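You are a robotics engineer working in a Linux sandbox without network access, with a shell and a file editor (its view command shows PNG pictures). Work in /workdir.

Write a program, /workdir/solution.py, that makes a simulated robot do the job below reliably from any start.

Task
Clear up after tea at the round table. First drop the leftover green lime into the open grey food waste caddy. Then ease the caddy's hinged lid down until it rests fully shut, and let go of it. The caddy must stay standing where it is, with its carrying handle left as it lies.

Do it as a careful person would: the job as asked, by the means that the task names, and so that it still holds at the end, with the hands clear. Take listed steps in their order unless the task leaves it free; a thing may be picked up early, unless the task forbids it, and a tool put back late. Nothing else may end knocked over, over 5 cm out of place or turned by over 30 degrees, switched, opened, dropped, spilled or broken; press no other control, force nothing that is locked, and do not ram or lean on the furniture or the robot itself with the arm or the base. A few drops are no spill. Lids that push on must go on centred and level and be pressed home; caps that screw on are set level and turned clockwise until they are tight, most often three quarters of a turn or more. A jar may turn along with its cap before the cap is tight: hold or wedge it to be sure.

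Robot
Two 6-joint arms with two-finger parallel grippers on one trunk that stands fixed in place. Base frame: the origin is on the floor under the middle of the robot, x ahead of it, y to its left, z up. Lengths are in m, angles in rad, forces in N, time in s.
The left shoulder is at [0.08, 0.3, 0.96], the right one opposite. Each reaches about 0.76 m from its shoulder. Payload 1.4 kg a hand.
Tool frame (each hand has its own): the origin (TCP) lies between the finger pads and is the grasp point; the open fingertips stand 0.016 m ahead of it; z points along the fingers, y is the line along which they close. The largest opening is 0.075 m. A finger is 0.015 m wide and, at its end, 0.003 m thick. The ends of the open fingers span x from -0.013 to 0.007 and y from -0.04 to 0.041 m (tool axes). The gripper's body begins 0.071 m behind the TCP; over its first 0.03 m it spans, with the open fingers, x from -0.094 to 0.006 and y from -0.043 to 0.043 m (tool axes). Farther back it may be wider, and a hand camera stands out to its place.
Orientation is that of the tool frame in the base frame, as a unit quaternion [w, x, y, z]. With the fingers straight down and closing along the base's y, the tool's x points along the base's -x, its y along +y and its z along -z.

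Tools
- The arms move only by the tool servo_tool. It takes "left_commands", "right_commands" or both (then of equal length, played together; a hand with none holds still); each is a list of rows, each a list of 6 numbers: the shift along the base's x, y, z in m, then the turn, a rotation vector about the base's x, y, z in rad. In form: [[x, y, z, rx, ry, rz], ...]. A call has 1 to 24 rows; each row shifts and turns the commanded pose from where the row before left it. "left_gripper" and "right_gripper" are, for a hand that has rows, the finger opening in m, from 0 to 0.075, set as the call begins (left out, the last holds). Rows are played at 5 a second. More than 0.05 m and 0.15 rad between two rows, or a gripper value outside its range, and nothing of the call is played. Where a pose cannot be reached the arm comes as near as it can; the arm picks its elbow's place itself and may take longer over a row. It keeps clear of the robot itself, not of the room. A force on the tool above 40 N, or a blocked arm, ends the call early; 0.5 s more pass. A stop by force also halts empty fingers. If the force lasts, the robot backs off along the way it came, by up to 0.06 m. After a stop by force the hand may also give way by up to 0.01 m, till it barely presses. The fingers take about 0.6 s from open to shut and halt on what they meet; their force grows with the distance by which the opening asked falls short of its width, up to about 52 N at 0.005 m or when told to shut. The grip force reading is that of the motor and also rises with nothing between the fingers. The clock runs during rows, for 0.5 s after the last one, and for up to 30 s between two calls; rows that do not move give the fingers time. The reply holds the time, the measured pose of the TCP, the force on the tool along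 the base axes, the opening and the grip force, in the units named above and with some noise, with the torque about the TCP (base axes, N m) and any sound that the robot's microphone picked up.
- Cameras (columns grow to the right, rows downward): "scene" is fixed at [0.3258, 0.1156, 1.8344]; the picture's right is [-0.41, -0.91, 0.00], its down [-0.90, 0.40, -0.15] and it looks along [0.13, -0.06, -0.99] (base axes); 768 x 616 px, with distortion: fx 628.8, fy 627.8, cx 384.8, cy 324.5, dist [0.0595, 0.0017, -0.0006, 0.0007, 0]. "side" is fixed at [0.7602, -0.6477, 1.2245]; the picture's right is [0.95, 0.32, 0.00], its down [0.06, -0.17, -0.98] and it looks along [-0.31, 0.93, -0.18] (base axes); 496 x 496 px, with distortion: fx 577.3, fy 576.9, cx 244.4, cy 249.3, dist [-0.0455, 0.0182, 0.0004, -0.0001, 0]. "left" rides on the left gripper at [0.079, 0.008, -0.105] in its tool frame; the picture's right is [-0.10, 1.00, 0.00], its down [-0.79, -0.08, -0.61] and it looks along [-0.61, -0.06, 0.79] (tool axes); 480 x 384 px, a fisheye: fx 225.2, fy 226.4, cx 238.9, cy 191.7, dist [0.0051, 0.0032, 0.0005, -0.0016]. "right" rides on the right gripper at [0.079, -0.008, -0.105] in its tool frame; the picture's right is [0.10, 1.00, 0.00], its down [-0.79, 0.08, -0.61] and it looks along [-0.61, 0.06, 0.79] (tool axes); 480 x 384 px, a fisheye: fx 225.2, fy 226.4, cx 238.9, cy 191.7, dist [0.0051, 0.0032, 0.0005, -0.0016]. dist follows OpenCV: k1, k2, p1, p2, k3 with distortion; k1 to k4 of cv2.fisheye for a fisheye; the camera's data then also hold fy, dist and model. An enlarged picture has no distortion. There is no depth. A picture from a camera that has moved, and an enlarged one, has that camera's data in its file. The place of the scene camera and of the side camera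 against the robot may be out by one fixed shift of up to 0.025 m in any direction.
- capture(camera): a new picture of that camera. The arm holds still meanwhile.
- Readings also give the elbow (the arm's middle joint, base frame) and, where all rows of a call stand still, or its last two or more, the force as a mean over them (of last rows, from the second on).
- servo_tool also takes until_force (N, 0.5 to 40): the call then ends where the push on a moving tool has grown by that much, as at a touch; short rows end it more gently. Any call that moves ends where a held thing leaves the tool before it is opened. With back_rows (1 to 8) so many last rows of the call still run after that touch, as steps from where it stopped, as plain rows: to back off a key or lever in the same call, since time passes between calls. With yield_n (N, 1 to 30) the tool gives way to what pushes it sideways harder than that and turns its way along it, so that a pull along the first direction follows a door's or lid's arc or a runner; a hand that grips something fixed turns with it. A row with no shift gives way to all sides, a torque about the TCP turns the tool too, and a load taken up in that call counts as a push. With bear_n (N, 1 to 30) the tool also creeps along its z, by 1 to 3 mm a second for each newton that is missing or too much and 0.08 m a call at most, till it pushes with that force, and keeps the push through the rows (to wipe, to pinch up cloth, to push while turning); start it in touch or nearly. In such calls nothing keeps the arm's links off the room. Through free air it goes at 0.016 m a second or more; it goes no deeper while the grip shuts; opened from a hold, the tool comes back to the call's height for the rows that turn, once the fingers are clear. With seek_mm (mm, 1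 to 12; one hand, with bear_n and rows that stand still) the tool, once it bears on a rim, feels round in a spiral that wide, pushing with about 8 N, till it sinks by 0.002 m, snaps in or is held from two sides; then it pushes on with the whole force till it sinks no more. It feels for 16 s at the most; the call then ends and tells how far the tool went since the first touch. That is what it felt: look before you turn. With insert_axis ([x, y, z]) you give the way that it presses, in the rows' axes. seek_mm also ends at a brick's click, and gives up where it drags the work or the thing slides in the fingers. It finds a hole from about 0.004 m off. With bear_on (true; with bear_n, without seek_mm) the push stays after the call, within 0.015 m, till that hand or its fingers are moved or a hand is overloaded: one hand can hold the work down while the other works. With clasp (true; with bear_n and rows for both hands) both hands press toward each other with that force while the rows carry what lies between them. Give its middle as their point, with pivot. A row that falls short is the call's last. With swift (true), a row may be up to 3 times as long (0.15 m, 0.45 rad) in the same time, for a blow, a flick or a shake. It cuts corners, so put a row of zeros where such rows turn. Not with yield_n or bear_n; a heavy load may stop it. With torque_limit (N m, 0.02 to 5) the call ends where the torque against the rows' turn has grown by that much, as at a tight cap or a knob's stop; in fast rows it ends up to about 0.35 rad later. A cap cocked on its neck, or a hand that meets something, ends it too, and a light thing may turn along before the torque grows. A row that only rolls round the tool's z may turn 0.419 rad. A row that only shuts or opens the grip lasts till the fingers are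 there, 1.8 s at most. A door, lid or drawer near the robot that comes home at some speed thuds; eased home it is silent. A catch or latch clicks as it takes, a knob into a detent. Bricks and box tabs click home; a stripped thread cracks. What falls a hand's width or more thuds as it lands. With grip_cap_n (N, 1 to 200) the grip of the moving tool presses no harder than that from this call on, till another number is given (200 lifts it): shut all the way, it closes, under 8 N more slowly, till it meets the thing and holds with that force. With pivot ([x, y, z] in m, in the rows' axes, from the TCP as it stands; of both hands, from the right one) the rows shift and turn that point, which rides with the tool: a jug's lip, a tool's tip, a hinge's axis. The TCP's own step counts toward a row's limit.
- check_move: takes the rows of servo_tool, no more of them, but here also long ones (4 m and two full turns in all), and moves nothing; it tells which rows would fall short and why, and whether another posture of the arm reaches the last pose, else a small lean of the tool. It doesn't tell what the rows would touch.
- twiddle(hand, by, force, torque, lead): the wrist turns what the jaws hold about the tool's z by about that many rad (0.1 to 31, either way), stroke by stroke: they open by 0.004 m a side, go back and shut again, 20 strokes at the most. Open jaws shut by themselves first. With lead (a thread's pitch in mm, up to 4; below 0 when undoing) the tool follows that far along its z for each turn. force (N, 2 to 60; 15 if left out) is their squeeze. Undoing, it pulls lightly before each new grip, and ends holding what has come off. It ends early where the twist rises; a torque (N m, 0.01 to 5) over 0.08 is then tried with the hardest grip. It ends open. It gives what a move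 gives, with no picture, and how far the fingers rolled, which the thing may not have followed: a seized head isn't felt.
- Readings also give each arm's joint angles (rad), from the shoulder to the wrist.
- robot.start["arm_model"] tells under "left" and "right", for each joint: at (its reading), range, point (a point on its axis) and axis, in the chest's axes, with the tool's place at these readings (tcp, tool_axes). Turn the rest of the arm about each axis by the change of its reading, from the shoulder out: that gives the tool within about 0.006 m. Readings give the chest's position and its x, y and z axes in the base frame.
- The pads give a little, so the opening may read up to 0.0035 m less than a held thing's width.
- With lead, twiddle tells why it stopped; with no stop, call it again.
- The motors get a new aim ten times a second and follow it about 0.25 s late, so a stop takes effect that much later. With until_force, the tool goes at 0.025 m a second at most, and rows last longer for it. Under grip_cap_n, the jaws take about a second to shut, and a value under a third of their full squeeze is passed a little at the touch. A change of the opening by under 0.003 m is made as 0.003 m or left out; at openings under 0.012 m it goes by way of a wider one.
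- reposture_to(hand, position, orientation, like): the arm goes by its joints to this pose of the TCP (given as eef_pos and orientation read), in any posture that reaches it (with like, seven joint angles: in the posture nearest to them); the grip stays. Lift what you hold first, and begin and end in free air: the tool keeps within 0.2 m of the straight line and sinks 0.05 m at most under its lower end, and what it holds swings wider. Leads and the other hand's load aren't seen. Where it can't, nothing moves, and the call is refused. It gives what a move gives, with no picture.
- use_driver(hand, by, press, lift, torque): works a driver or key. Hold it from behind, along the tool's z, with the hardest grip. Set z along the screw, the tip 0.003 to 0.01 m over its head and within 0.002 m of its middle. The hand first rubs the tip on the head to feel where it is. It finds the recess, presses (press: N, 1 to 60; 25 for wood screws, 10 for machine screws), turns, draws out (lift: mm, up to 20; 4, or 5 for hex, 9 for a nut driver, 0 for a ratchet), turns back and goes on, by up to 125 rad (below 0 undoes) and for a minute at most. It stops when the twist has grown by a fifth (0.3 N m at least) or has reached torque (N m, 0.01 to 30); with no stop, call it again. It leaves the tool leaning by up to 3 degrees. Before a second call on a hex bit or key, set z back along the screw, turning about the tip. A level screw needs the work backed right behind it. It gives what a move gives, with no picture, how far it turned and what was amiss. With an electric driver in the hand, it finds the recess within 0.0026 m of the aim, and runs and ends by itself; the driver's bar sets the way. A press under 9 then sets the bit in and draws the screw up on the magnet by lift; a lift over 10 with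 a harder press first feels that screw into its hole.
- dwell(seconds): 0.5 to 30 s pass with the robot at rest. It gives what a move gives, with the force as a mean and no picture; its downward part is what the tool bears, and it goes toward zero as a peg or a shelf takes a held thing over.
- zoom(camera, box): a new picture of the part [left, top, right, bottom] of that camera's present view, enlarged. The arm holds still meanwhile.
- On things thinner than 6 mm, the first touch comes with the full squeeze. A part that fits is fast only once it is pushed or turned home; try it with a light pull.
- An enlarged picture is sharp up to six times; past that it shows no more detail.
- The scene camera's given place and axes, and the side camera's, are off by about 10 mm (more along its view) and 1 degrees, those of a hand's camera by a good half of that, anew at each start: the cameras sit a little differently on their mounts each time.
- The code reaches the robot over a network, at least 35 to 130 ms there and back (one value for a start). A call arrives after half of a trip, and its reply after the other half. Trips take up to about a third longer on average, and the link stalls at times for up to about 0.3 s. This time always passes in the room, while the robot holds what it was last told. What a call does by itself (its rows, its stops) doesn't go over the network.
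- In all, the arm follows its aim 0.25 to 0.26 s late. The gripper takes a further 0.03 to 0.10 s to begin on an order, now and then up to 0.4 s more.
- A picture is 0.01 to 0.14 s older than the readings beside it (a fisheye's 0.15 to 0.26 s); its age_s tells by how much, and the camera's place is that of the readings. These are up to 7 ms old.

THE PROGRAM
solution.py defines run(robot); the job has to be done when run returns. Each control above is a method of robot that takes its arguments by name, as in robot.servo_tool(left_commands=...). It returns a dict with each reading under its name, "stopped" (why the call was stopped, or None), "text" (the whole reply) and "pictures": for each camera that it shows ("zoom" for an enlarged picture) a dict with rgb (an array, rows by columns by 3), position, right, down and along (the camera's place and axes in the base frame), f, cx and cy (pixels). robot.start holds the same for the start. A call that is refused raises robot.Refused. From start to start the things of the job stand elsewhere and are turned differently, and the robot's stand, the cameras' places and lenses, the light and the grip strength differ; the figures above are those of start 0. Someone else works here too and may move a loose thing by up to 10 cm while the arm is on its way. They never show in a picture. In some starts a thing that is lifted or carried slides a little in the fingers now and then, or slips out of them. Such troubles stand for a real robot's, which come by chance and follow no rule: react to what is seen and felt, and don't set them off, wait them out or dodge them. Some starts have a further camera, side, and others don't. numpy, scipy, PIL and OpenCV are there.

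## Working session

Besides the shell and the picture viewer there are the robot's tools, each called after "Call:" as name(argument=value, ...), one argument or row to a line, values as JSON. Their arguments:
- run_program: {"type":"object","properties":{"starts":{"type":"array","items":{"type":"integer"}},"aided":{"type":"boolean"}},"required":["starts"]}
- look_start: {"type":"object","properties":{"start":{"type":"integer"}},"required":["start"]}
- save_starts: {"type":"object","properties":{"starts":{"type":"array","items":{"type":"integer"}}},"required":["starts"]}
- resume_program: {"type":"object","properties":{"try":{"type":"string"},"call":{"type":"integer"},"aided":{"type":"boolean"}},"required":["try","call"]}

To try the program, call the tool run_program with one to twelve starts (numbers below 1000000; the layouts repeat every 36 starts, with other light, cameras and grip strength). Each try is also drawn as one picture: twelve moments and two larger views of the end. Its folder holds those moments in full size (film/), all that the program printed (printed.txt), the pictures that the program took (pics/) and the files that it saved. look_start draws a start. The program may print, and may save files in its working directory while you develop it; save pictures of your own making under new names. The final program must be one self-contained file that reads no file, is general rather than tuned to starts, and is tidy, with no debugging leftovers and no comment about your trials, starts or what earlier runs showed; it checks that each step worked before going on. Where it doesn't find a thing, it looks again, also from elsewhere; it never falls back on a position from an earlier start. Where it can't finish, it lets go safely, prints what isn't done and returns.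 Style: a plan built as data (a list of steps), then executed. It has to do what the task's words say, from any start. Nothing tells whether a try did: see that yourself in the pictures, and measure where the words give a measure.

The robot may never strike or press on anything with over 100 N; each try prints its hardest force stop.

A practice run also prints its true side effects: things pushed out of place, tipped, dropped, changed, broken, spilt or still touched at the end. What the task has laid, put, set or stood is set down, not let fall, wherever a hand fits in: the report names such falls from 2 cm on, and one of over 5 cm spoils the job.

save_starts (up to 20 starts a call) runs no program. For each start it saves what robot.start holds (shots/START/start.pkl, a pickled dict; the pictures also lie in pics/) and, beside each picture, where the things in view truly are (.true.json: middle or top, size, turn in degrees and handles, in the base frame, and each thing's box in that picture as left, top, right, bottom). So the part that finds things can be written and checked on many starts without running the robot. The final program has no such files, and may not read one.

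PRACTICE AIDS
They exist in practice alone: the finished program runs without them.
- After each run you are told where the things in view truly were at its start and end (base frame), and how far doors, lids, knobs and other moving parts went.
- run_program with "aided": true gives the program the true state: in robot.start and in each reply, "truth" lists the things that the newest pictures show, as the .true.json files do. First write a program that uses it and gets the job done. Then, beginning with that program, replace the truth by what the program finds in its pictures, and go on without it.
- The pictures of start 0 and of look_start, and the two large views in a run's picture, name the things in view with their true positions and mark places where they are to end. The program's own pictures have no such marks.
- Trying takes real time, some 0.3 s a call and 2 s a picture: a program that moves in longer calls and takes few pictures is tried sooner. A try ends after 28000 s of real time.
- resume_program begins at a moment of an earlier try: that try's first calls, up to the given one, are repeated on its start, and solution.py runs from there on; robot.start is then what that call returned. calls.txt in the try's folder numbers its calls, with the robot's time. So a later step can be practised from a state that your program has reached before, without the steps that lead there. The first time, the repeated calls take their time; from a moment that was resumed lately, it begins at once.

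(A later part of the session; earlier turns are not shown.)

```bash
cd /workdir; cat src/30_vision.py
```

```text
# ---------------------------------------------------------------- seeing

# The estimate's vector: the caddy's x, y and turn, the table's height, the lid's angle, the lime's
# middle, each camera's shift and tilt on its mount, and each arm's true minus read joint angles.
CADDY, TABLE, LID, LIME = np.arange(3), 3, 4, np.arange(5, 8)
MOUNT = {name: 8 + 6 * i + np.arange(6) for i, name in enumerate(["scene", *HANDS])}
SLACK = {hand: 26 + 6 * i + np.arange(6) for i, hand in enumerate(HANDS)}
SIZE = 38
GOOD_MATCH = 0.55

# The caddy's body and lid as [inset, height] profiles swept round the rim.
BODY_PROFILE = [(WALL_FOOT + 0.004, 0.0), (WALL_FOOT, 0.004), (WALL_TOP, RIM_Z - RIM_DEPTH),
                (0.0, RIM_Z - RIM_DEPTH), (0.0, RIM_Z - 0.002), (0.002, RIM_Z),
                (RIM_WIDTH, RIM_Z), (RIM_WIDTH + 0.004, RIM_Z - 0.04)]
LID_PROFILE = [(0.004, HINGE[2]), (0.0, HINGE[2] + 0.003), (0.0005, HINGE[2] + 0.008),
               (0.005, HINGE[2] + LID_THICK)]
# A finger's outline as its hand's camera sees it, in the tool's frame, y from the inner face.
FINGER_OUTLINE = np.array([
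    [0.007, 0.0236, -0.068], [0.007, 0.0235, -0.05], [0.007, 0.0173, -0.035], [0.007, 0.007, -0.01],
    [0.007, 0.0034, 0.0122], [0.0115, -0.0002, 0.016], [-0.0034, -0.0002, 0.013], [-0.0156, 0.0, 0.0],
    [-0.0323, 0.0012, -0.018], [-0.0445, 0.0019, -0.033]])


def spread(start, end, spacing):
    count = max(1, int(round(np.linalg.norm(end - start) / spacing)))
    return start + (np.arange(count)[:, None] + 0.5) / count * (end - start)


class Shell:
    """Points on the edges of a swept profile, each with the normals of the faces that meet there."""

    def __init__(self, profile, crease=None):
        rings = np.array([rim_ring(*level) for level in profile])
        onward = np.roll(rings, -1, 1)
        faces = unit(np.cross(onward[:-1] - rings[:-1], rings[1:] - rings[:-1]))
        below = np.concatenate([np.broadcast_to(-UP, faces[:1].shape), faces])
        above = np.concatenate([faces, np.broadcast_to(UP, faces[:1].shape)])
        last = len(rings) - (crease is not None)
        edges = [(rings[k, j], onward[k, j], below[k, j], above[k, j], k == crease)
                 for k in range(last) for j in range(rings.shape[1])]
        edges += [(rings[k, j], rings[k + 1, j], faces[k, j - 1], faces[k, j], False)
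                  for k in range(last - 1) for j in range(rings.shape[1])
                  if np.linalg.norm(rings[k, j] - rings[k + 1, j]) > 0.006]
        rows = [np.concatenate([point, unit(end - start), one, other, [sharp]])
                for start, end, one, other, sharp in edges for point in spread(start, end, 0.009)]
        self.points, self.along, self.one, self.other, sharp = np.split(np.array(rows), [3, 6, 9, 12], 1)
        self.sharp = sharp[:, 0] > 0

    def outline(self, eye):
        sight = eye - self.points
        one, other = (sight * self.one).sum(1) > 0, (sight * self.other).sum(1) > 0
        shown = (one != other) | (self.sharp & one)
        return self.points[shown], self.along[shown]


BODY_SHELL, LID_SHELL = Shell(BODY_PROFILE, crease=6), Shell(LID_PROFILE)


def to_world(x, points):
    return points @ about(2, x[2]).T + [x[0], x[1], x[TABLE]]


def to_caddy(x, points):
    return (points - [x[0], x[1], x[TABLE]]) @ about(2, x[2])


class View:
    """One picture, with the readings that belong to it."""

    def __init__(self, name, reply, mount=None):
        self.name, self.lens, self.mount = name, reply["pictures"][name], mount
        self.axes = lens_axes(self.lens)
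        self.joints = {hand: read_joints(reply, hand) for hand in HANDS}
        self.opening = {hand: reply[hand + "_opening"] for hand in HANDS}
        self.rgb = cv2.GaussianBlur(np.asarray(self.lens["rgb"], np.float32), (0, 0), 0.8)
        grey = self.rgb.mean(2)
        level = cv2.GaussianBlur(grey, (0, 0), 2.5) + 20
        red, green, blue = np.moveaxis(self.rgb / (grey[..., None] + 15), 2, 0)
        slopes = np.array([[cv2.Sobel(layer, cv2.CV_32F, dx, 1 - dx, scale=0.125) * gain
                            for layer, gain in [(grey, 1 / level), (red - green, 1.0), (green - blue, 0.5)]]
                           for dx in (1, 0)])
        self.tensor = np.dstack([(slopes[i] * slopes[j]).sum(0) for i, j in [(0, 0), (0, 1), (1, 1)]])
        self.edge_maps = {}

    def pose(self, x):
        """The camera's place and axes (right, down, along) under the estimate x."""
        error = x[MOUNT[self.name]]
        if self.name not in HANDS:
            return self.lens["position"] + self.axes @ error[:3], self.axes @ turn(error[3:])
        place, axes = forward(self.name, self.joints[self.name] + x[SLACK[self.name]])
        return place + axes @ (self.mount[0] + error[:3]), axes @ self.mount[1] @ turn(error[3:])

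    def bulge(self, radius):
        """How much the lens stretches a picture radius (an angle, for a fisheye)."""
        k = np.asarray(self.lens.get("dist", np.zeros(5)))
        k = k if self.lens.get("model") == "fisheye" else k[[0, 1, 4]]
        return 1 + sum(c * radius ** (2 * i + 2) for i, c in enumerate(k))

    def project(self, x, points):
        eye, axes = self.pose(x)
        seen = (points - eye) @ axes
        off_axis = np.maximum(np.linalg.norm(seen[..., :2], axis=-1), 1e-9)
        angle = np.arctan2(off_axis, seen[..., 2])
        radius = np.minimum(angle, 1.6) if self.lens.get("model") == "fisheye" else np.tan(np.minimum(angle, 1.0))
        flat = seen[..., :2] * (radius * self.bulge(radius) / off_axis)[..., None]
        return flat * [self.lens["f"], self.lens.get("fy", self.lens["f"])] + self.middle()

    def rays(self, x, pixels):
        flat = (pixels - self.middle()) / [self.lens["f"], self.lens.get("fy", self.lens["f"])]
        radius = bent = np.linalg.norm(flat, axis=-1, keepdims=True)
        for _ in range(4):
            radius = bent / self.bulge(radius)
        angle = radius if self.lens.get("model") == "fisheye" else np.arctan(radius)
        return np.concatenate([unit(flat) * np.sin(angle), np.cos(angle)], -1) @ self.pose(x)[1].T

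    def middle(self):
        return np.array([self.lens["cx"], self.lens["cy"]])

    def contains(self, pixels):
        height, width = self.rgb.shape[:2]
        inside = ((pixels > 3) & (pixels < [width - 4, height - 4])).all(-1)
        if self.lens.get("model") == "fisheye":
            inside &= np.linalg.norm(pixels - self.middle(), axis=-1) < width / 2 - 10
        return inside

    def behind_robot(self, x, points):
        eye, hidden = self.pose(x)[0], np.zeros(len(points), bool)
        for hand in HANDS:
            q = self.joints[hand] + x[SLACK[hand]]
            if hand == self.name:
                place, axes = forward(hand, q)
                mask = np.zeros(self.rgb.shape[:2], np.uint8)
                for part in hand_parts(self.opening[hand]):
                    cv2.fillConvexPoly(mask, cv2.convexHull(np.int32(self.project(x, place + part @ axes.T))), 1)
                hidden |= self.sample(cv2.dilate(mask, np.ones((9, 9))), self.project(x, points)[None])[0] > 0
            else:
                centres, radii = arm_balls(hand, q, self.opening[hand])
                sight = unit(points - eye)
                depth = np.clip(sight @ (centres - eye).T, 0, np.linalg.norm(points - eye, axis=1)[:, None])
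                hidden |= (np.linalg.norm(eye + depth[..., None] * sight[:, None] - centres, axis=2) < radii + 0.008).any(1)
        return hidden

    def sample(self, image, pixels):
        pixels = pixels.astype(np.float32)
        return cv2.remap(image, pixels[..., 0], pixels[..., 1], cv2.INTER_LINEAR)

    def edge_map(self, blur):
        """Edge strength from 0 to 1 for each of eight directions across the edge."""
        if blur not in self.edge_maps:
            angles = np.arange(8) * np.pi / 8
            maps = edge_strength(self.tensor[None], np.column_stack([np.cos(angles), np.sin(angles)])[:, None, None])
            self.edge_maps[blur] = np.array([cv2.GaussianBlur(np.float32(m / (m + 0.04)), (0, 0), blur) for m in maps])
        return self.edge_maps[blur]


def hand_parts(opening):
    """Corners of the convex parts of a hand that its own camera sees: two fingers, body and motor."""
    def box(*sides):
        return np.stack(np.meshgrid(*[np.linspace(*side, 3) for side in sides]), -1).reshape(-1, 3)
    finger = np.vstack([FINGER_OUTLINE, box((-0.09, 0.007), (0, 0.024), (-0.068, -0.068))]) + [0, opening / 2, 0]
    return [finger, finger * [1, -1, 1], box((-0.094, 0.006), (-0.045, 0.045), (-0.1, -0.066)),
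            box((-0.07, -0.02), (-0.028, 0.028), (-0.19, -0.1))]


def lens_axes(lens):
    return Rotation.from_matrix(np.column_stack([lens["right"], lens["down"], lens["along"]])).as_matrix()


def edge_strength(tensor, normals):
    """How much more the picture changes across an edge with these normals than along it."""
    nx, ny = normals[..., 0], normals[..., 1]
    across = tensor[..., 0] * nx * nx + 2 * tensor[..., 1] * nx * ny + tensor[..., 2] * ny * ny
    lengthways = tensor[..., 0] + tensor[..., 2] - across
    return np.maximum(np.sqrt(np.abs(across)) - np.sqrt(np.abs(lengthways)), 0)


def caddy_outline(view, x):
    """The caddy's edges in view: a function from an estimate to their points, and their directions."""
    eye = to_caddy(x, view.pose(x)[0])
    body, body_along = BODY_SHELL.outline(eye)
    lid, lid_along = LID_SHELL.outline(swing(eye, -x[LID]))
    points = np.vstack([body, swing(lid, x[LID])])
    along = np.vstack([body_along, lid_along @ about(0, x[LID])])
    on_lid = np.arange(len(points)) >= len(body)
    sight = points[:, None] + unit(eye - points)[:, None] * np.arange(0.006, 0.3, 0.007)[:, None]
    shown = ((body_distance(sight).min(1) > -0.002) & ((lid_distance(sight, x[LID]).min(1) > 0) | on_lid)
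             & ~view.behind_robot(x, to_world(x, points)) & view.contains(view.project(x, to_world(x, points))))
    body, lid = body[shown[~on_lid]], lid[shown[on_lid]]
    return (lambda y: to_world(y, np.vstack([body, swing(lid, y[LID])]))), along[shown] @ about(2, x[2]).T


def finger_outline(view, x):
    """As caddy_outline, for the fingers of the hand that carries the camera."""
    hand, points, along = view.name, [], []
    for side in (1, -1):
        corners = (FINGER_OUTLINE + [0, view.opening[hand] / 2, 0]) * [1, side, 1]
        for start, end in zip(corners, corners[1:]):
            run = spread(start, end, 0.003)
            points += list(run)
            along += [unit(end - start)] * len(run)

    def placed(y):
        place, axes = forward(hand, view.joints[hand] + y[SLACK[hand]])
        return place + np.array(points) @ axes.T
    return placed, np.array(along) @ forward(hand, view.joints[hand] + x[SLACK[hand]])[1].T


def linearise(view, x, outline, free):
    """An outline's pixels, its normals, and how the pixels move with the free parts of the estimate."""
    placed, along = outline(view, x)
    pixels = view.project(x, placed(x))
    normals = unit(view.project(x, placed(x) + 1e-4 * along) - pixels)[:, ::-1] * [1, -1]
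    nudged = x + 1e-5 * np.eye(SIZE)[free]
    slopes = np.stack([view.project(y, placed(y)) - pixels for y in nudged], -1) / 1e-5
    return pixels, normals, slopes


def nearest_edges(view, pixels, normals, reach):
    """The offset along each normal to the likeliest edge within reach, and its weight."""
    steps = np.arange(-reach - 1, reach + 1.01, 0.5)
    line = pixels[:, None] + normals[:, None] * steps[:, None]
    strength = edge_strength(view.sample(view.tensor, line), normals[:, None])
    before, here, after = strength[:, :-2], strength[:, 1:-1], strength[:, 2:]
    appeal = ((here >= before) & (here > after)) * here / (here + 0.03) * np.exp(-(steps[1:-1] / reach) ** 2)
    best = np.arange(len(pixels)), appeal.argmax(1)
    bend = np.minimum(before[best] - 2 * here[best] + after[best], -1e-9)
    offsets = steps[1:-1][best[1]] + np.clip(0.25 * (before[best] - after[best]) / bend, -0.5, 0.5)
    return offsets, (appeal[best] > 0) * here[best] ** 2 / (here[best] ** 2 + 0.025 ** 2)


def snap(view, start, prior, stiffness, outline, free, reaches):
    """Pull an outline onto the picture's edges: the estimate, what the edges tell, and the match."""
    x, told, match = start.copy(), 0 * stiffness, 0.0
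    for reach in reaches:
        if len(outline(view, x)[1]) < 25:
            return x, 0 * stiffness, 0.0
        pixels, normals, slopes = linearise(view, x, outline, free)
        offsets, weights = nearest_edges(view, pixels, normals, reach)
        rows, step = np.einsum("ni,nik->nk", normals, slopes), np.zeros(len(free))
        for _ in range(4):
            misses = offsets - rows @ step
            trust = weights / (1 + (misses / (0.4 * reach)) ** 2) ** 2 / 2.0 ** 2
            told = rows.T @ (rows * trust[:, None])
            step = np.linalg.solve(told + stiffness, rows.T @ (trust * offsets) + stiffness @ (prior - x)[free])
        x[free] += step
        match = np.mean(weights * np.exp(-0.5 * misses ** 2))
    return x, told, match


def likely_starts(view, x, doubt, outline, free, count):
    """Estimates, drawn within the doubt, that lay the outline best on the picture's edges."""
    if len(outline(view, x)[1]) < 25:
        return []
    pixels, normals, slopes = linearise(view, x, outline, free)
    direction = np.round(np.arctan2(normals[:, 1], normals[:, 0]) / (np.pi / 8)).astype(int) % 8
    root, random = np.linalg.cholesky(doubt), np.random.default_rng(0)
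    slopes = (slopes @ root).reshape(-1, len(free))
    blur_of_draw = np.sqrt((slopes ** 2).sum(1).mean())
    draws = random.normal(size=(4000, len(free))) * 1.2
    groups = np.arange(len(draws))
    for blur in (4.0, 2.5, 1.5, 1.0):
        moved = np.round(pixels + (draws @ slopes.T).reshape(len(draws), -1, 2)).astype(int)
        moved = np.clip(moved, 0, np.array(view.rgb.shape[1::-1]) - 1)
        scores = view.edge_map(blur)[direction, moved[..., 1], moved[..., 0]].mean(1)
        order = np.argsort(-scores + 0.001 * (draws ** 2).sum(1))
        best = order[np.sort(np.unique(groups[order], return_index=True)[1])][:4 * count]
        kept, groups = draws[best], np.repeat(np.arange(len(best)), 100)
        draws = kept[groups] + random.normal(size=(len(groups), len(free))) * min(0.7, 0.7 * blur / blur_of_draw)
    return [x + np.eye(SIZE)[free].T @ root @ draw for draw in kept[:count]]


class Estimate:
    """The vector x and its covariance, refined picture by picture."""

    def __init__(self):
        self.x, sigma = np.zeros(SIZE), np.zeros(SIZE)
        self.x[0], self.x[TABLE], self.x[LID] = 0.55, TABLE_Z, LID_OPEN
        sigma[CADDY], sigma[TABLE], sigma[LID], sigma[LIME] = 1.0, 0.003, 0.8 * DEG, 1.0
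        for name, index in MOUNT.items():
            sigma[index[:3]] = 0.0045 if name in HANDS else [0.013, 0.013, 0.022]
            sigma[index[3:]] = (0.45 if name in HANDS else 0.7) * DEG
        for index in SLACK.values():
            self.x[index] = np.array([0, 0.3, 0.4, 0.7, 0, 0]) * DEG
            sigma[index] = np.array([0.8, 0.9, 1.0, 1.5, 1.5, 1.5]) * DEG
        self.cov = np.diag(sigma ** 2)

    def loosen(self, index, sigma):
        self.cov[index, index] += np.square(sigma)

    def assume(self, index, value, sigma):
        self.x[index] = value
        self.cov[index, :] = self.cov[:, index] = 0
        self.loosen(index, sigma)

    def free_for(self, view, outline):
        if outline is finger_outline:
            return MOUNT[view.name]
        return np.concatenate([CADDY, [TABLE, LID], MOUNT[view.name], SLACK.get(view.name, CADDY[:0])])

    def doubt(self, view, outline):
        free = self.free_for(view, outline)
        return self.cov[np.ix_(free, free)]

    def best_fit(self, view, outline, starts=None):
        """The best match of an outline from several starts, without changing the estimate."""
        free, doubt = self.free_for(view, outline), self.doubt(view, outline)
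        stiffness = np.linalg.inv(doubt)
        if starts is None:
            starts = [self.x] + likely_starts(view, self.x, doubt, outline, free, 5)

        def merit(fit):
            change = (fit[0] - self.x)[free]
            return fit[2] - 0.003 * change @ stiffness @ change
        rough = max((snap(view, start, self.x, stiffness, outline, free, (4, 3, 2)) for start in starts), key=merit)
        return snap(view, rough[0], self.x, stiffness, outline, free, (3, 2, 2))

    def absorb(self, view, outline, least, starts=None):
        """Take in what a picture shows of an outline, if it matches at least that well."""
        free, doubt = self.free_for(view, outline), self.doubt(view, outline)
        x, told, match = self.best_fit(view, outline, starts)
        if match >= least:
            gain = self.cov[:, free] @ np.linalg.inv(doubt)
            self.x = self.x + gain @ (x - self.x)[free]
            cov = self.cov - gain @ (doubt - np.linalg.inv(np.linalg.inv(doubt) + told)) @ gain.T
            self.cov = (cov + cov.T) / 2
        return match >= least

    def observe(self, predict, value, sigma):
        """Take in a measurement, given how it follows from the vector."""
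        expected = predict(self.x)
        slopes = np.array([predict(y) - expected for y in self.x + 1e-6 * np.eye(SIZE)]).T / 1e-6
        gain = self.cov @ slopes.T @ np.linalg.inv(slopes @ self.cov @ slopes.T + np.diag(np.square(sigma)))
        self.x = self.x + gain @ (value - expected)
        cov = self.cov - gain @ slopes @ self.cov
        self.cov = (cov + cov.T) / 2

    def spot_caddy(self, view, lids=None):
        """Search a whole picture from above for the caddy, with its lid as it was or at one of these angles."""
        known = bool(self.cov[2, 2] < 0.5)
        poses = [pose for pose in rim_candidates(view, self.x) if not known or np.cos(pose[2] - self.x[2]) > 0.5]
        trial, fits = copy.deepcopy(self), []
        for lid in lids or [self.x[LID]]:
            for pose in poses + [self.x[CADDY]] * known:
                trial.assume([*CADDY, LID], [*pose, lid], [0.1, 0.1, 1.0, 2 * DEG])
                fits.append(trial.best_fit(view, caddy_outline, [trial.x]))
        if not fits:
            return False
        best = max(fits, key=lambda fit: (fit[2] - 0.35) * len(caddy_outline(view, fit[0])[1]))[0]
        trial, starts = copy.deepcopy(self), [best]
        if abs(best[LID] - self.x[LID]) > 5 * DEG:
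            trial.assume(LID, best[LID], 2 * DEG)
        if known and np.linalg.norm(to_world(best, rim_ring(0, 0)) - to_world(self.x, rim_ring(0, 0)), axis=1).max() < 0.01:
            trial.loosen(CADDY, [0.002, 0.002, 0.01])
            trial.x[2] += 2 * np.pi * np.round((best[2] - trial.x[2]) / (2 * np.pi))
        else:
            trial.assume(CADDY, best[CADDY], [0.015, 0.015, 0.03])
            starts += likely_starts(view, trial.x, trial.doubt(view, caddy_outline), caddy_outline,
                                    trial.free_for(view, caddy_outline), 8)
            trial.loosen(CADDY, [0.1, 0.1, 0.5])
        found = len(caddy_outline(view, best)[1]) >= 70 and trial.absorb(view, caddy_outline, 0.48, starts)
        if found:
            self.x, self.cov = trial.x, trial.cov
        return found

    def check_caddy(self, view, least=0.42):
        """Take in the caddy's outline from a hand's picture. A weak match is first searched more widely."""
        self.loosen(CADDY, [0.001, 0.001, 0.004])
        if self.absorb(view, caddy_outline, GOOD_MATCH):
            return True
        wide = copy.deepcopy(self)
        wide.loosen(SLACK[view.name], 1.2 * DEG)
        if wide.absorb(view, caddy_outline, GOOD_MATCH + 0.05):
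            self.x, self.cov = wide.x, wide.cov
            return True
        return least < GOOD_MATCH and self.absorb(view, caddy_outline, least)

    def spot_lime(self, view, unmoved=False):
        """Search a picture for a green ball of the lime's size at the table's height.

        Where the lime is known not to have moved since it was last seen, it corrects the hand's place.
        """
        eye = view.pose(self.x)[0]
        for pixel, radius, filled in sorted(green_balls(view, self.x), key=lambda ball: -ball[2]):
            ray = view.rays(self.x, pixel)
            far = (self.x[TABLE] + LIME_Z - eye[2]) / min(ray[2], -0.01)
            place = eye + far * ray
            inside = beyond_rim(to_caddy(self.x, place)) < -0.02
            whole = filled > 0.55 and 0.78 < radius * far / LIME_RADIUS < 1.25
            if (whole or inside and 0.4 < radius * far / LIME_RADIUS < 1.25) and 0.2 < place[0] < 1 and abs(place[1]) < 0.5:
                error, apart = radius * (0.05 if filled > 0.78 else 0.2), np.linalg.norm(place - self.x[LIME])
                if unmoved and apart < 0.08:
                    self.loosen(LIME, 0.002)
                    self.loosen(SLACK[view.name], 0.4 * apart)
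                else:
                    self.assume(LIME, place, 0.1)
                self.observe(lambda y: np.array([*view.project(y, y[LIME]), y[LIME[2]] - y[TABLE],
                                                 LIME_RADIUS / np.linalg.norm(y[LIME] - view.pose(y)[0])]),
                             [*pixel, LIME_Z, radius], [error * view.lens["f"]] * 2 + [0.002, 1.2 * error])
                return True
        return False


def hand_mount(reply, hand):
    """Where a hand's camera is said to sit, in its tool's frame."""
    place, axes = forward(hand, read_joints(reply, hand))
    lens = reply["pictures"][hand]
    return (lens["position"] - place) @ axes, axes.T @ lens_axes(lens)


class TopView:
    """The edges that an overhead picture shows, laid on a level grid at some height."""

    CELL, BORDER = 0.003, 60

    def __init__(self, view, x, height):
        self.grid = np.stack(np.meshgrid(np.arange(0.1, 1.0, self.CELL), np.arange(-0.55, 0.55, self.CELL),
                                         [height], indexing="ij"), -1)[:, :, 0]
        pixels = view.project(x, self.grid)
        steps = unit(np.array([np.gradient(pixels, axis=i) for i in (0, 1)]))
        self.rgb, tensor, self.maps = view.sample(view.rgb, pixels), view.sample(view.tensor, pixels), []
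        for angle in np.arange(12) * np.pi / 12:
            strength = edge_strength(tensor, unit(np.cos(angle) * steps[0] + np.sin(angle) * steps[1]))
            self.maps.append(np.pad(cv2.GaussianBlur(np.float32(strength / (strength + 0.04)), (0, 0), 1.3),
                                    self.BORDER))

    def score(self, rings):
        """How well closed lines of points match, with their origin at each place of the grid."""
        edges = [(point, end - start) for ring in rings for start, end in zip(ring, np.roll(ring, -1, 0))
                 for point in spread(start, end, 0.014)]
        total = np.zeros(self.grid.shape[:2], np.float32)
        for point, along in edges:
            i, j = self.BORDER + np.round(point[:2] / self.CELL).astype(int)
            across = int(round(np.arctan2(along[1], along[0]) / (np.pi / 12) + 6)) % 12
            total += self.maps[across][i:i + total.shape[0], j:j + total.shape[1]]
        return total / len(edges)


def rim_candidates(view, x, count=5):
    """Poses of the caddy, both ways round, at which an overhead picture shows something like its rim."""
    top, yaws, found = TopView(view, x, x[TABLE] + RIM_Z), np.arange(0, np.pi, 5 * DEG), []
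    scores = np.array([top.score([rim_ring(inset, 0) @ about(2, -yaw) for inset in (0.0, RIM_WIDTH)]) for yaw in yaws])
    for _ in range(count):
        k, i, j = np.unravel_index(scores.argmax(), scores.shape)
        scores[(k + np.arange(-4, 5)) % len(yaws), max(i - 6, 0):i + 7, max(j - 6, 0):j + 7] = 0
        found += [[*top.grid[i, j, :2], yaws[k] + flip] for flip in (0, -np.pi)]
    return found


def find_cups(view, x):
    """The places of the pale round rims that an overhead picture shows at a teacup's height."""
    top, found = TopView(view, x, x[TABLE] + CUP_HEIGHT), []
    scores = top.score([about(2, np.arange(24) * np.pi / 12)[:, :, 0] * CUP_RADIUS])
    red, green, _ = np.moveaxis(cv2.blur(top.rgb, (15, 15)), 2, 0)
    scores *= (green > 0.7 * red) & (green > 80)
    for _ in range(4):
        i, j = np.unravel_index(scores.argmax(), scores.shape)
        if scores[i, j] > 0.43 and beyond_rim(to_caddy(x, top.grid[i, j])) > 0.02:
            found.append(top.grid[i, j, :2])
        scores[max(i - 20, 0):i + 21, max(j - 20, 0):j + 21] = 0
    return found


def green_balls(view, x):
    """Round lime-green patches: each one's pixel, its angular radius, and how much of a disc it fills."""
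    red, green, blue = np.moveaxis(view.rgb, 2, 0)
    vivid = 2 * green - red - blue > np.minimum(0.55 * (green + 8), 30)
    mask = np.uint8(binary_fill_holes(vivid & (green > 0.93 * red) & (blue < 0.66 * green)))
    mask = cv2.morphologyEx(mask, cv2.MORPH_OPEN, cv2.getStructuringElement(cv2.MORPH_ELLIPSE, (5, 5)))
    found = []
    for contour in cv2.findContours(mask, cv2.RETR_EXTERNAL, cv2.CHAIN_APPROX_NONE)[0]:
        patch = cv2.drawContours(np.zeros_like(mask), [contour], 0, 1, -1) > 0
        if patch.sum() < 60 or np.median(blue[patch] / (green[patch] + 1)) > 0.4:
            continue
        rays = view.rays(x, contour[:, 0].astype(float))
        sight = unit(rays.mean(0))
        across = np.linalg.svd(sight[None])[2][1:]
        flat = np.float32(1000 * rays @ across.T)
        middle, outer = cv2.minEnclosingCircle(flat)
        filled = min(cv2.contourArea(cv2.convexHull(flat)), 1.25 * cv2.contourArea(flat)) / (np.pi * outer ** 2)
        pixel = view.project(x, view.pose(x)[0] + sight + np.array(middle) @ across / 1000)
        found.append((pixel, outer / 1000 * max(filled, 0.85) ** 0.5 + 0.7 / view.lens["f"], filled))
    return [ball for ball in found if ball[2] > 0.35]
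```

```bash
cd /workdir; cat src/40_plan.py
```

```text
# ---------------------------------------------------------------- planning

AMPLE_ROOM, AMPLE_GAP, LEAST_LEEWAY = 0.25, 0.035, 0.15
STAND_OFF = 0.085
LID_JAWS, LID_LOW = 0.032, 14 * DEG
ANY_TURN = np.array([[80, 195], [-75, 75], [-110, 110]]) * DEG


def wrist_axes(hand, place, turns):
    """Tool axes from a pitch, a swivel and a roll, counted from the arm's way out to the place."""
    out = place - shoulder_axis(hand)
    return (about(2, np.arctan2(out[..., 1], out[..., 0])) @ about(1, turns[..., 0])
            @ about(0, turns[..., 1]) @ about(2, turns[..., 2]))


def grasp_pose(hand, x, grasp, back=0.0):
    """The tool round the lime, or drawn back from it. grasp: three turns and a depth."""
    axes = wrist_axes(hand, x[LIME], grasp)
    return x[LIME] + 0.004 * axes[..., 0] + (grasp[..., 3] - back)[..., None] * axes[..., 2], axes


def drop_pose(hand, x, drop):
    """The tool over the caddy's mouth. drop: three turns and a place in the caddy's frame."""
    place = to_world(x, drop[..., 3:])
    return place, wrist_axes(hand, place, drop)


def lid_pose(x, hold, angle, back=0.0):
    """The jaws round the edge of the lid at this angle, or drawn back from it.

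    hold: which side of the lid, how far round its front corner, which way up the hand is, and the
    hand's swivel, tilt and roll against the lid, first with the lid open and then with it low.
    """
    side, corner = np.sign(hold[..., 0]), np.maximum(hold[..., 1], 0) * np.pi / 2
    reach = RIM_CORNER - 0.007
    point = np.stack([side * (RIM_HALF[0] - RIM_CORNER + reach * np.cos(corner)),
                      RIM_CORNER - RIM_HALF[1] - reach * np.sin(corner) - 0.04 * np.minimum(hold[..., 1], 0),
                      np.full(side.shape, HINGE[2] + LID_THICK / 2)], -1)
    share = np.clip((LID_OPEN - np.asarray(angle)) / (LID_OPEN - LID_LOW), 0, 1)[..., None]
    swivel, tilt, roll = np.moveaxis(hold[..., 3:6] + share * (hold[..., 6:9] - hold[..., 3:6]), -1, 0)
    axes = (about(2, x[2]) @ about(0, -angle) @ about(2, np.arctan2(np.sin(corner), -side * np.cos(corner)) + swivel)
            @ about(1, np.pi / 2 + tilt) @ about(2, np.sign(hold[..., 2]) * np.pi / 2 + roll))
    return to_world(x, swing(point, angle)) - np.asarray(back)[..., None] * axes[..., 2], axes


def press_pose(hand, x, press, above=0.0):
    """The shut fingertips on the lid, or above it. press: three turns and a place on the lid."""
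    spot = np.concatenate([press[..., 3:], np.full_like(press[..., :1], HINGE[2] + LID_THICK + 0.004)], -1)
    spot = to_world(x, swing(spot, LID_ON_CATCH))
    axes = wrist_axes(hand, spot, press)
    return spot - axes @ FINGERTIP + np.asarray(above)[..., None] * UP, axes


def lookout_pose(hand, x, lookout):
    """The tool with its camera at a place. lookout: three turns and that place in the caddy's frame."""
    eye = to_world(x, lookout[..., 3:])
    axes = wrist_axes(hand, eye, lookout)
    return eye - axes @ CAMERA, axes


def search(rate, bounds):
    """The best parameters within the bounds by rounds of random draws, after their merit.

    rate gives each draw's leeway and cost. The merit is -inf where too little leeway is left.
    """
    low, high = np.array(bounds).T
    random = np.random.default_rng(0)
    draws = random.uniform(low, high, (600 * len(low), len(low)))
    for width in (0.12, 0.07, 0.04, 0.02, 0.0):
        leeway, cost = rate(draws)
        best = np.argsort(cost - leeway)[:15]
        near = draws[best].repeat(20, 0) + random.normal(size=(300, len(low))) * width * (high - low)
        draws = np.vstack([draws[best], np.clip(near, low, high)])
    return (leeway - cost)[best[0]] if leeway[best[0]] > LEAST_LEEWAY else -np.inf, draws[0]


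class Planner:
    """Finds poses and routes for one arm that keep clear of the things as they were last seen."""

    def __init__(self, hand, start, x, cups, other_arm, lime_lies):
        self.hand, self.start, self.x, self.cups, self.lime_lies = hand, start, x, cups, lime_lies
        centres, radii = other_arm
        keep = (radii > 0.018) | (np.arange(len(radii)) % 6 == 0)
        self.other_arm = centres[keep], radii[keep] + 0.015

    def gaps(self, q, opening, lid=None, load=False):
        """For each thing, the gap between it and each of the arm's balls."""
        centres, radii = arm_balls(self.hand, q, opening, load)
        local = to_caddy(self.x, centres)
        arm = (cdist(centres.reshape(-1, 3), self.other_arm[0]) - self.other_arm[1]).min(1).reshape(local.shape[:-1])
        things = {"table": local[..., 2], "body": body_distance(local, hollow=True), "handle": handle_distance(local),
                  "lid": lid_distance(local, np.asarray(self.x[LID] if lid is None else lid)[..., None]),
                  "arm": arm, "plate": slab_distance(centres[..., 0] - PLATE_FRONT, centres[..., 2], 0, PLATE_TOP),
                  "trunk": centres[..., 0] - 0.13 + (radii > 0.04), "room": 0.56 - np.abs(centres[..., 1])}
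        for number, cup in enumerate(self.cups):
            sideways = np.linalg.norm(centres[..., :2] - cup, axis=-1) - CUP_RADIUS - 0.012
            things[number] = slab_distance(sideways, local[..., 2], 0, CUP_HEIGHT)
        if self.lime_lies:
            things["lime"] = np.linalg.norm(centres - self.x[LIME], axis=-1) - LIME_RADIUS
        return {name: distance - radii for name, distance in things.items()}

    def clearance(self, q, opening, lid=None, load=False, close=None):
        """The least gap. close names the things that the fingers may come nearer to, and how near."""
        gaps = self.gaps(q, opening, lid, load)
        for name, near in (close or {}).items():
            gaps[name][..., :FINGERS] = AMPLE_GAP + 6 * (gaps[name][..., :FINGERS] - near)
        return np.min([gap.min(-1) for gap in gaps.values()], 0)

    def rate(self, poses, cost, opening, **options):
        """For runs of poses: their leeway, and their cost with that of the way there.

        The leeway is 1 where joints and gaps have ample room all along, and 0 where they have none.
        """
        q, room = inverse(self.hand, *poses)
        jump = np.abs(np.diff(q, axis=1, prepend=q[:, :1])).max(2)
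        room = np.minimum(np.minimum(room, 1.1 - jump).min(1) / AMPLE_ROOM, 1)
        leeway, hopeful = room - 10, np.argsort(-room, kind="stable")[:600]
        gap = self.clearance(q[hopeful], opening, **options).min(1) / AMPLE_GAP
        leeway[hopeful] = np.minimum(room[hopeful], gap)
        return leeway, cost + 0.2 * np.linalg.norm((q[:, 0] - self.start) * LEVER, axis=1)

    def grasp(self):
        def rate(draws):
            poses = grasp_pose(self.hand, self.x, draws[:, None], np.array([STAND_OFF, 0.03, 0.0]))
            axes = poses[1][:, 0]
            cost = (0.6 * np.abs(axes[:, 2, 1]) + 0.1 * (1 + axes[:, 2, 2]) + 0.03 * np.abs(draws[:, 1:3]).sum(1)
                    - 15 * draws[:, 3])
            return self.rate(poses, cost, FULLY_OPEN, close={"table": 0.006, "lime": 0.0})
        return search(rate, [*ANY_TURN, [-0.006, 0.008]])

    def fetch(self):
        """As grasp, with a merit that also counts the way from there to the caddy's mouth."""
        merit, grasp = self.grasp()
        if np.isinf(merit):
            return merit, grasp
        laden = copy.copy(self)
        laden.start = inverse(self.hand, *grasp_pose(self.hand, self.x, grasp, STAND_OFF))[0]
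        laden.lime_lies = False
        drop_merit, drop = laden.drop()
        try:
            way = laden.route(drop_pose(self.hand, self.x, drop), 2 * LIME_RADIUS, load=True)
        except Failed:
            return -np.inf, grasp
        return merit + 0.3 * drop_merit - 0.5 * self.toil(way), grasp

    def drop(self):
        def rate(draws):
            poses = drop_pose(self.hand, self.x, draws[:, None])
            cost = 1.5 * (draws[:, 5] - 0.16) + 4 * np.linalg.norm(draws[:, 3:5], axis=1) + poses[1][:, 0, 2, 1] ** 2
            return self.rate(poses, cost, FULLY_OPEN, load=True)
        return search(rate, [*ANY_TURN, [-0.04, 0.04], [-0.035, 0.025], [0.16, 0.3]])

    def hold(self):
        angles = np.append([self.x[LID]] * 2, np.array([90, 70, 50, 30, 18, 10, 10]) * DEG)
        backs = np.array([STAND_OFF, 0, 0, 0, 0, 0, 0, 0, 0.05])

        def rate(draws):
            cost = draws[:, 3:] ** 2 @ [0.15, 0.3, 0.3, 0.15, 0.8, 2.0] - 0.2 * np.minimum(draws[:, 1], 0)
            return self.rate(lid_pose(self.x, draws[:, None], angles, backs), cost, LID_JAWS,
                             lid=angles, close={"lid": 0.004, "body": 0.002})
        turns = np.array([[-50, 50], [-30, 30], [-30, 30], [-50, 50], [-5, 30], [-15, 15]]) * DEG
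        return search(rate, [[-1, 1], [-1, 1], [-1, 1], *turns])

    def press(self):
        def rate(draws):
            poses = press_pose(self.hand, self.x, draws[:, None], np.array([0.04, 0.0]))
            cost = 0.5 * (1 + poses[1][:, 0, 2, 2]) + 2 * np.abs(draws[:, 3]) + 4 * (draws[:, 4] + 0.058)
            return self.rate(poses, cost, 0.0, lid=LID_ON_CATCH, close={"lid": -0.001, "body": 0.0, "handle": 0.0})
        return search(rate, [*ANY_TURN, [-0.055, 0.055], [-0.058, -0.02]])

    def lookout(self, eye, target):
        def rate(draws):
            poses = lookout_pose(self.hand, self.x, draws[:, None])
            sight = unit(to_world(self.x, target) - to_world(self.x, draws[:, 3:]))
            off_middle = np.einsum("ni,nij->nj", sight, poses[1][:, 0]) - [-0.2, 0, 1]
            return self.rate(poses, off_middle ** 2 @ [3, 0.7, 1], FULLY_OPEN)
        return search(rate, [*ANY_TURN, *(np.array(eye)[:, None] + [[-0.04, 0.04], [-0.04, 0.04], [-0.1, 0.1]])])

    def jaw_angle(self, q):
        """The angle of a lid that would lie midway between the jaws."""
        local = to_caddy(self.x, forward(self.hand, q)[0]) - HINGE
        return np.arctan2(local[2], -local[1]) - 2 * DEG

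    def lid_on_finger(self, q, opening):
        """The angle at which the lid rests on the lower finger."""
        angles = self.jaw_angle(q) - np.linspace(0, 10, 41) * DEG
        free = self.gaps(np.tile(q, (len(angles), 1)), opening, angles)["lid"].min(1) > 0
        return max(angles[np.cumprod(free).sum() - 1] if free[0] else angles[10], LID_ON_CATCH)

    def toil(self, path):
        """How long a way is, and how high it leads."""
        length = np.linalg.norm(np.diff(path, axis=0) * LEVER, axis=1).sum()
        return length + 2 * (forward(self.hand, path)[0][:, 2].max() - self.x[TABLE] - RIM_Z)

    def route(self, pose, opening, load=False):
        """Joint angles on the way to a pose, with a wide berth except where its two ends have none."""
        goal = inverse(self.hand, *pose)[0]
        ends, random = np.array([self.start, goal]), np.random.default_rng(0)
        at_ends = self.clearance(ends, opening, load=load)

        def advance(start, end):
            """The last clear joint angles on the straight way, and whether those are its end."""
            q = np.linspace(start, end, 2 + int(np.linalg.norm((end - start) * LEVER) / 0.01))
            berth = np.minimum((at_ends + 0.1 * cdist(q * LEVER, ends * LEVER)).min(1), AMPLE_GAP) - 0.004
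            clear = np.cumprod(self.clearance(q, opening, load=load) >= berth).sum()
            return q[max(clear - 1, 0)], clear == len(q)

        def grow(tree, aim):
            """Lengthen the tree's nearest branch toward the aim."""
            branch = tree[np.argmin(cdist([branch[-1] * LEVER for branch in tree], [aim * LEVER]))]
            q, arrived = advance(branch[-1], aim)
            tree.append(branch + [q if arrived else 0.2 * branch[-1] + 0.8 * q])
            return arrived

        def shortened(path):
            for _ in range(120):
                at = np.sort(random.uniform(0, len(path) - 1, 2))
                (i, j), (a, b) = at.astype(int), [path[int(t)] + t % 1 * (path[int(t) + 1] - path[int(t)]) for t in at]
                if i < j and advance(a, b)[1]:
                    path = path[:i + 1] + [a, b] + path[j + 1:]

        if advance(*ends)[1]:
            return ends
        trees, found = [[[self.start]], [[goal]]], []
        for attempt in range(3000):
            side = attempt % 2
            aim = ends[side] + random.uniform() * (ends[1 - side] - ends[side]) + random.normal(size=6) * 0.55
            grow(trees[side], np.clip(aim, EASY_LOW, EASY_HIGH))
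            if grow(trees[1 - side], trees[side][-1][-1]):
                found.append(shortened(trees[0][-1] + trees[1][-1][-2::-1]))
                trees = [[[self.start]], [[goal]]]
                if len(found) == 4 or attempt > 600:
                    break
        if not found:
            raise Failed(f"the {self.hand} arm has no clear way")
        return min(found, key=self.toil)
```

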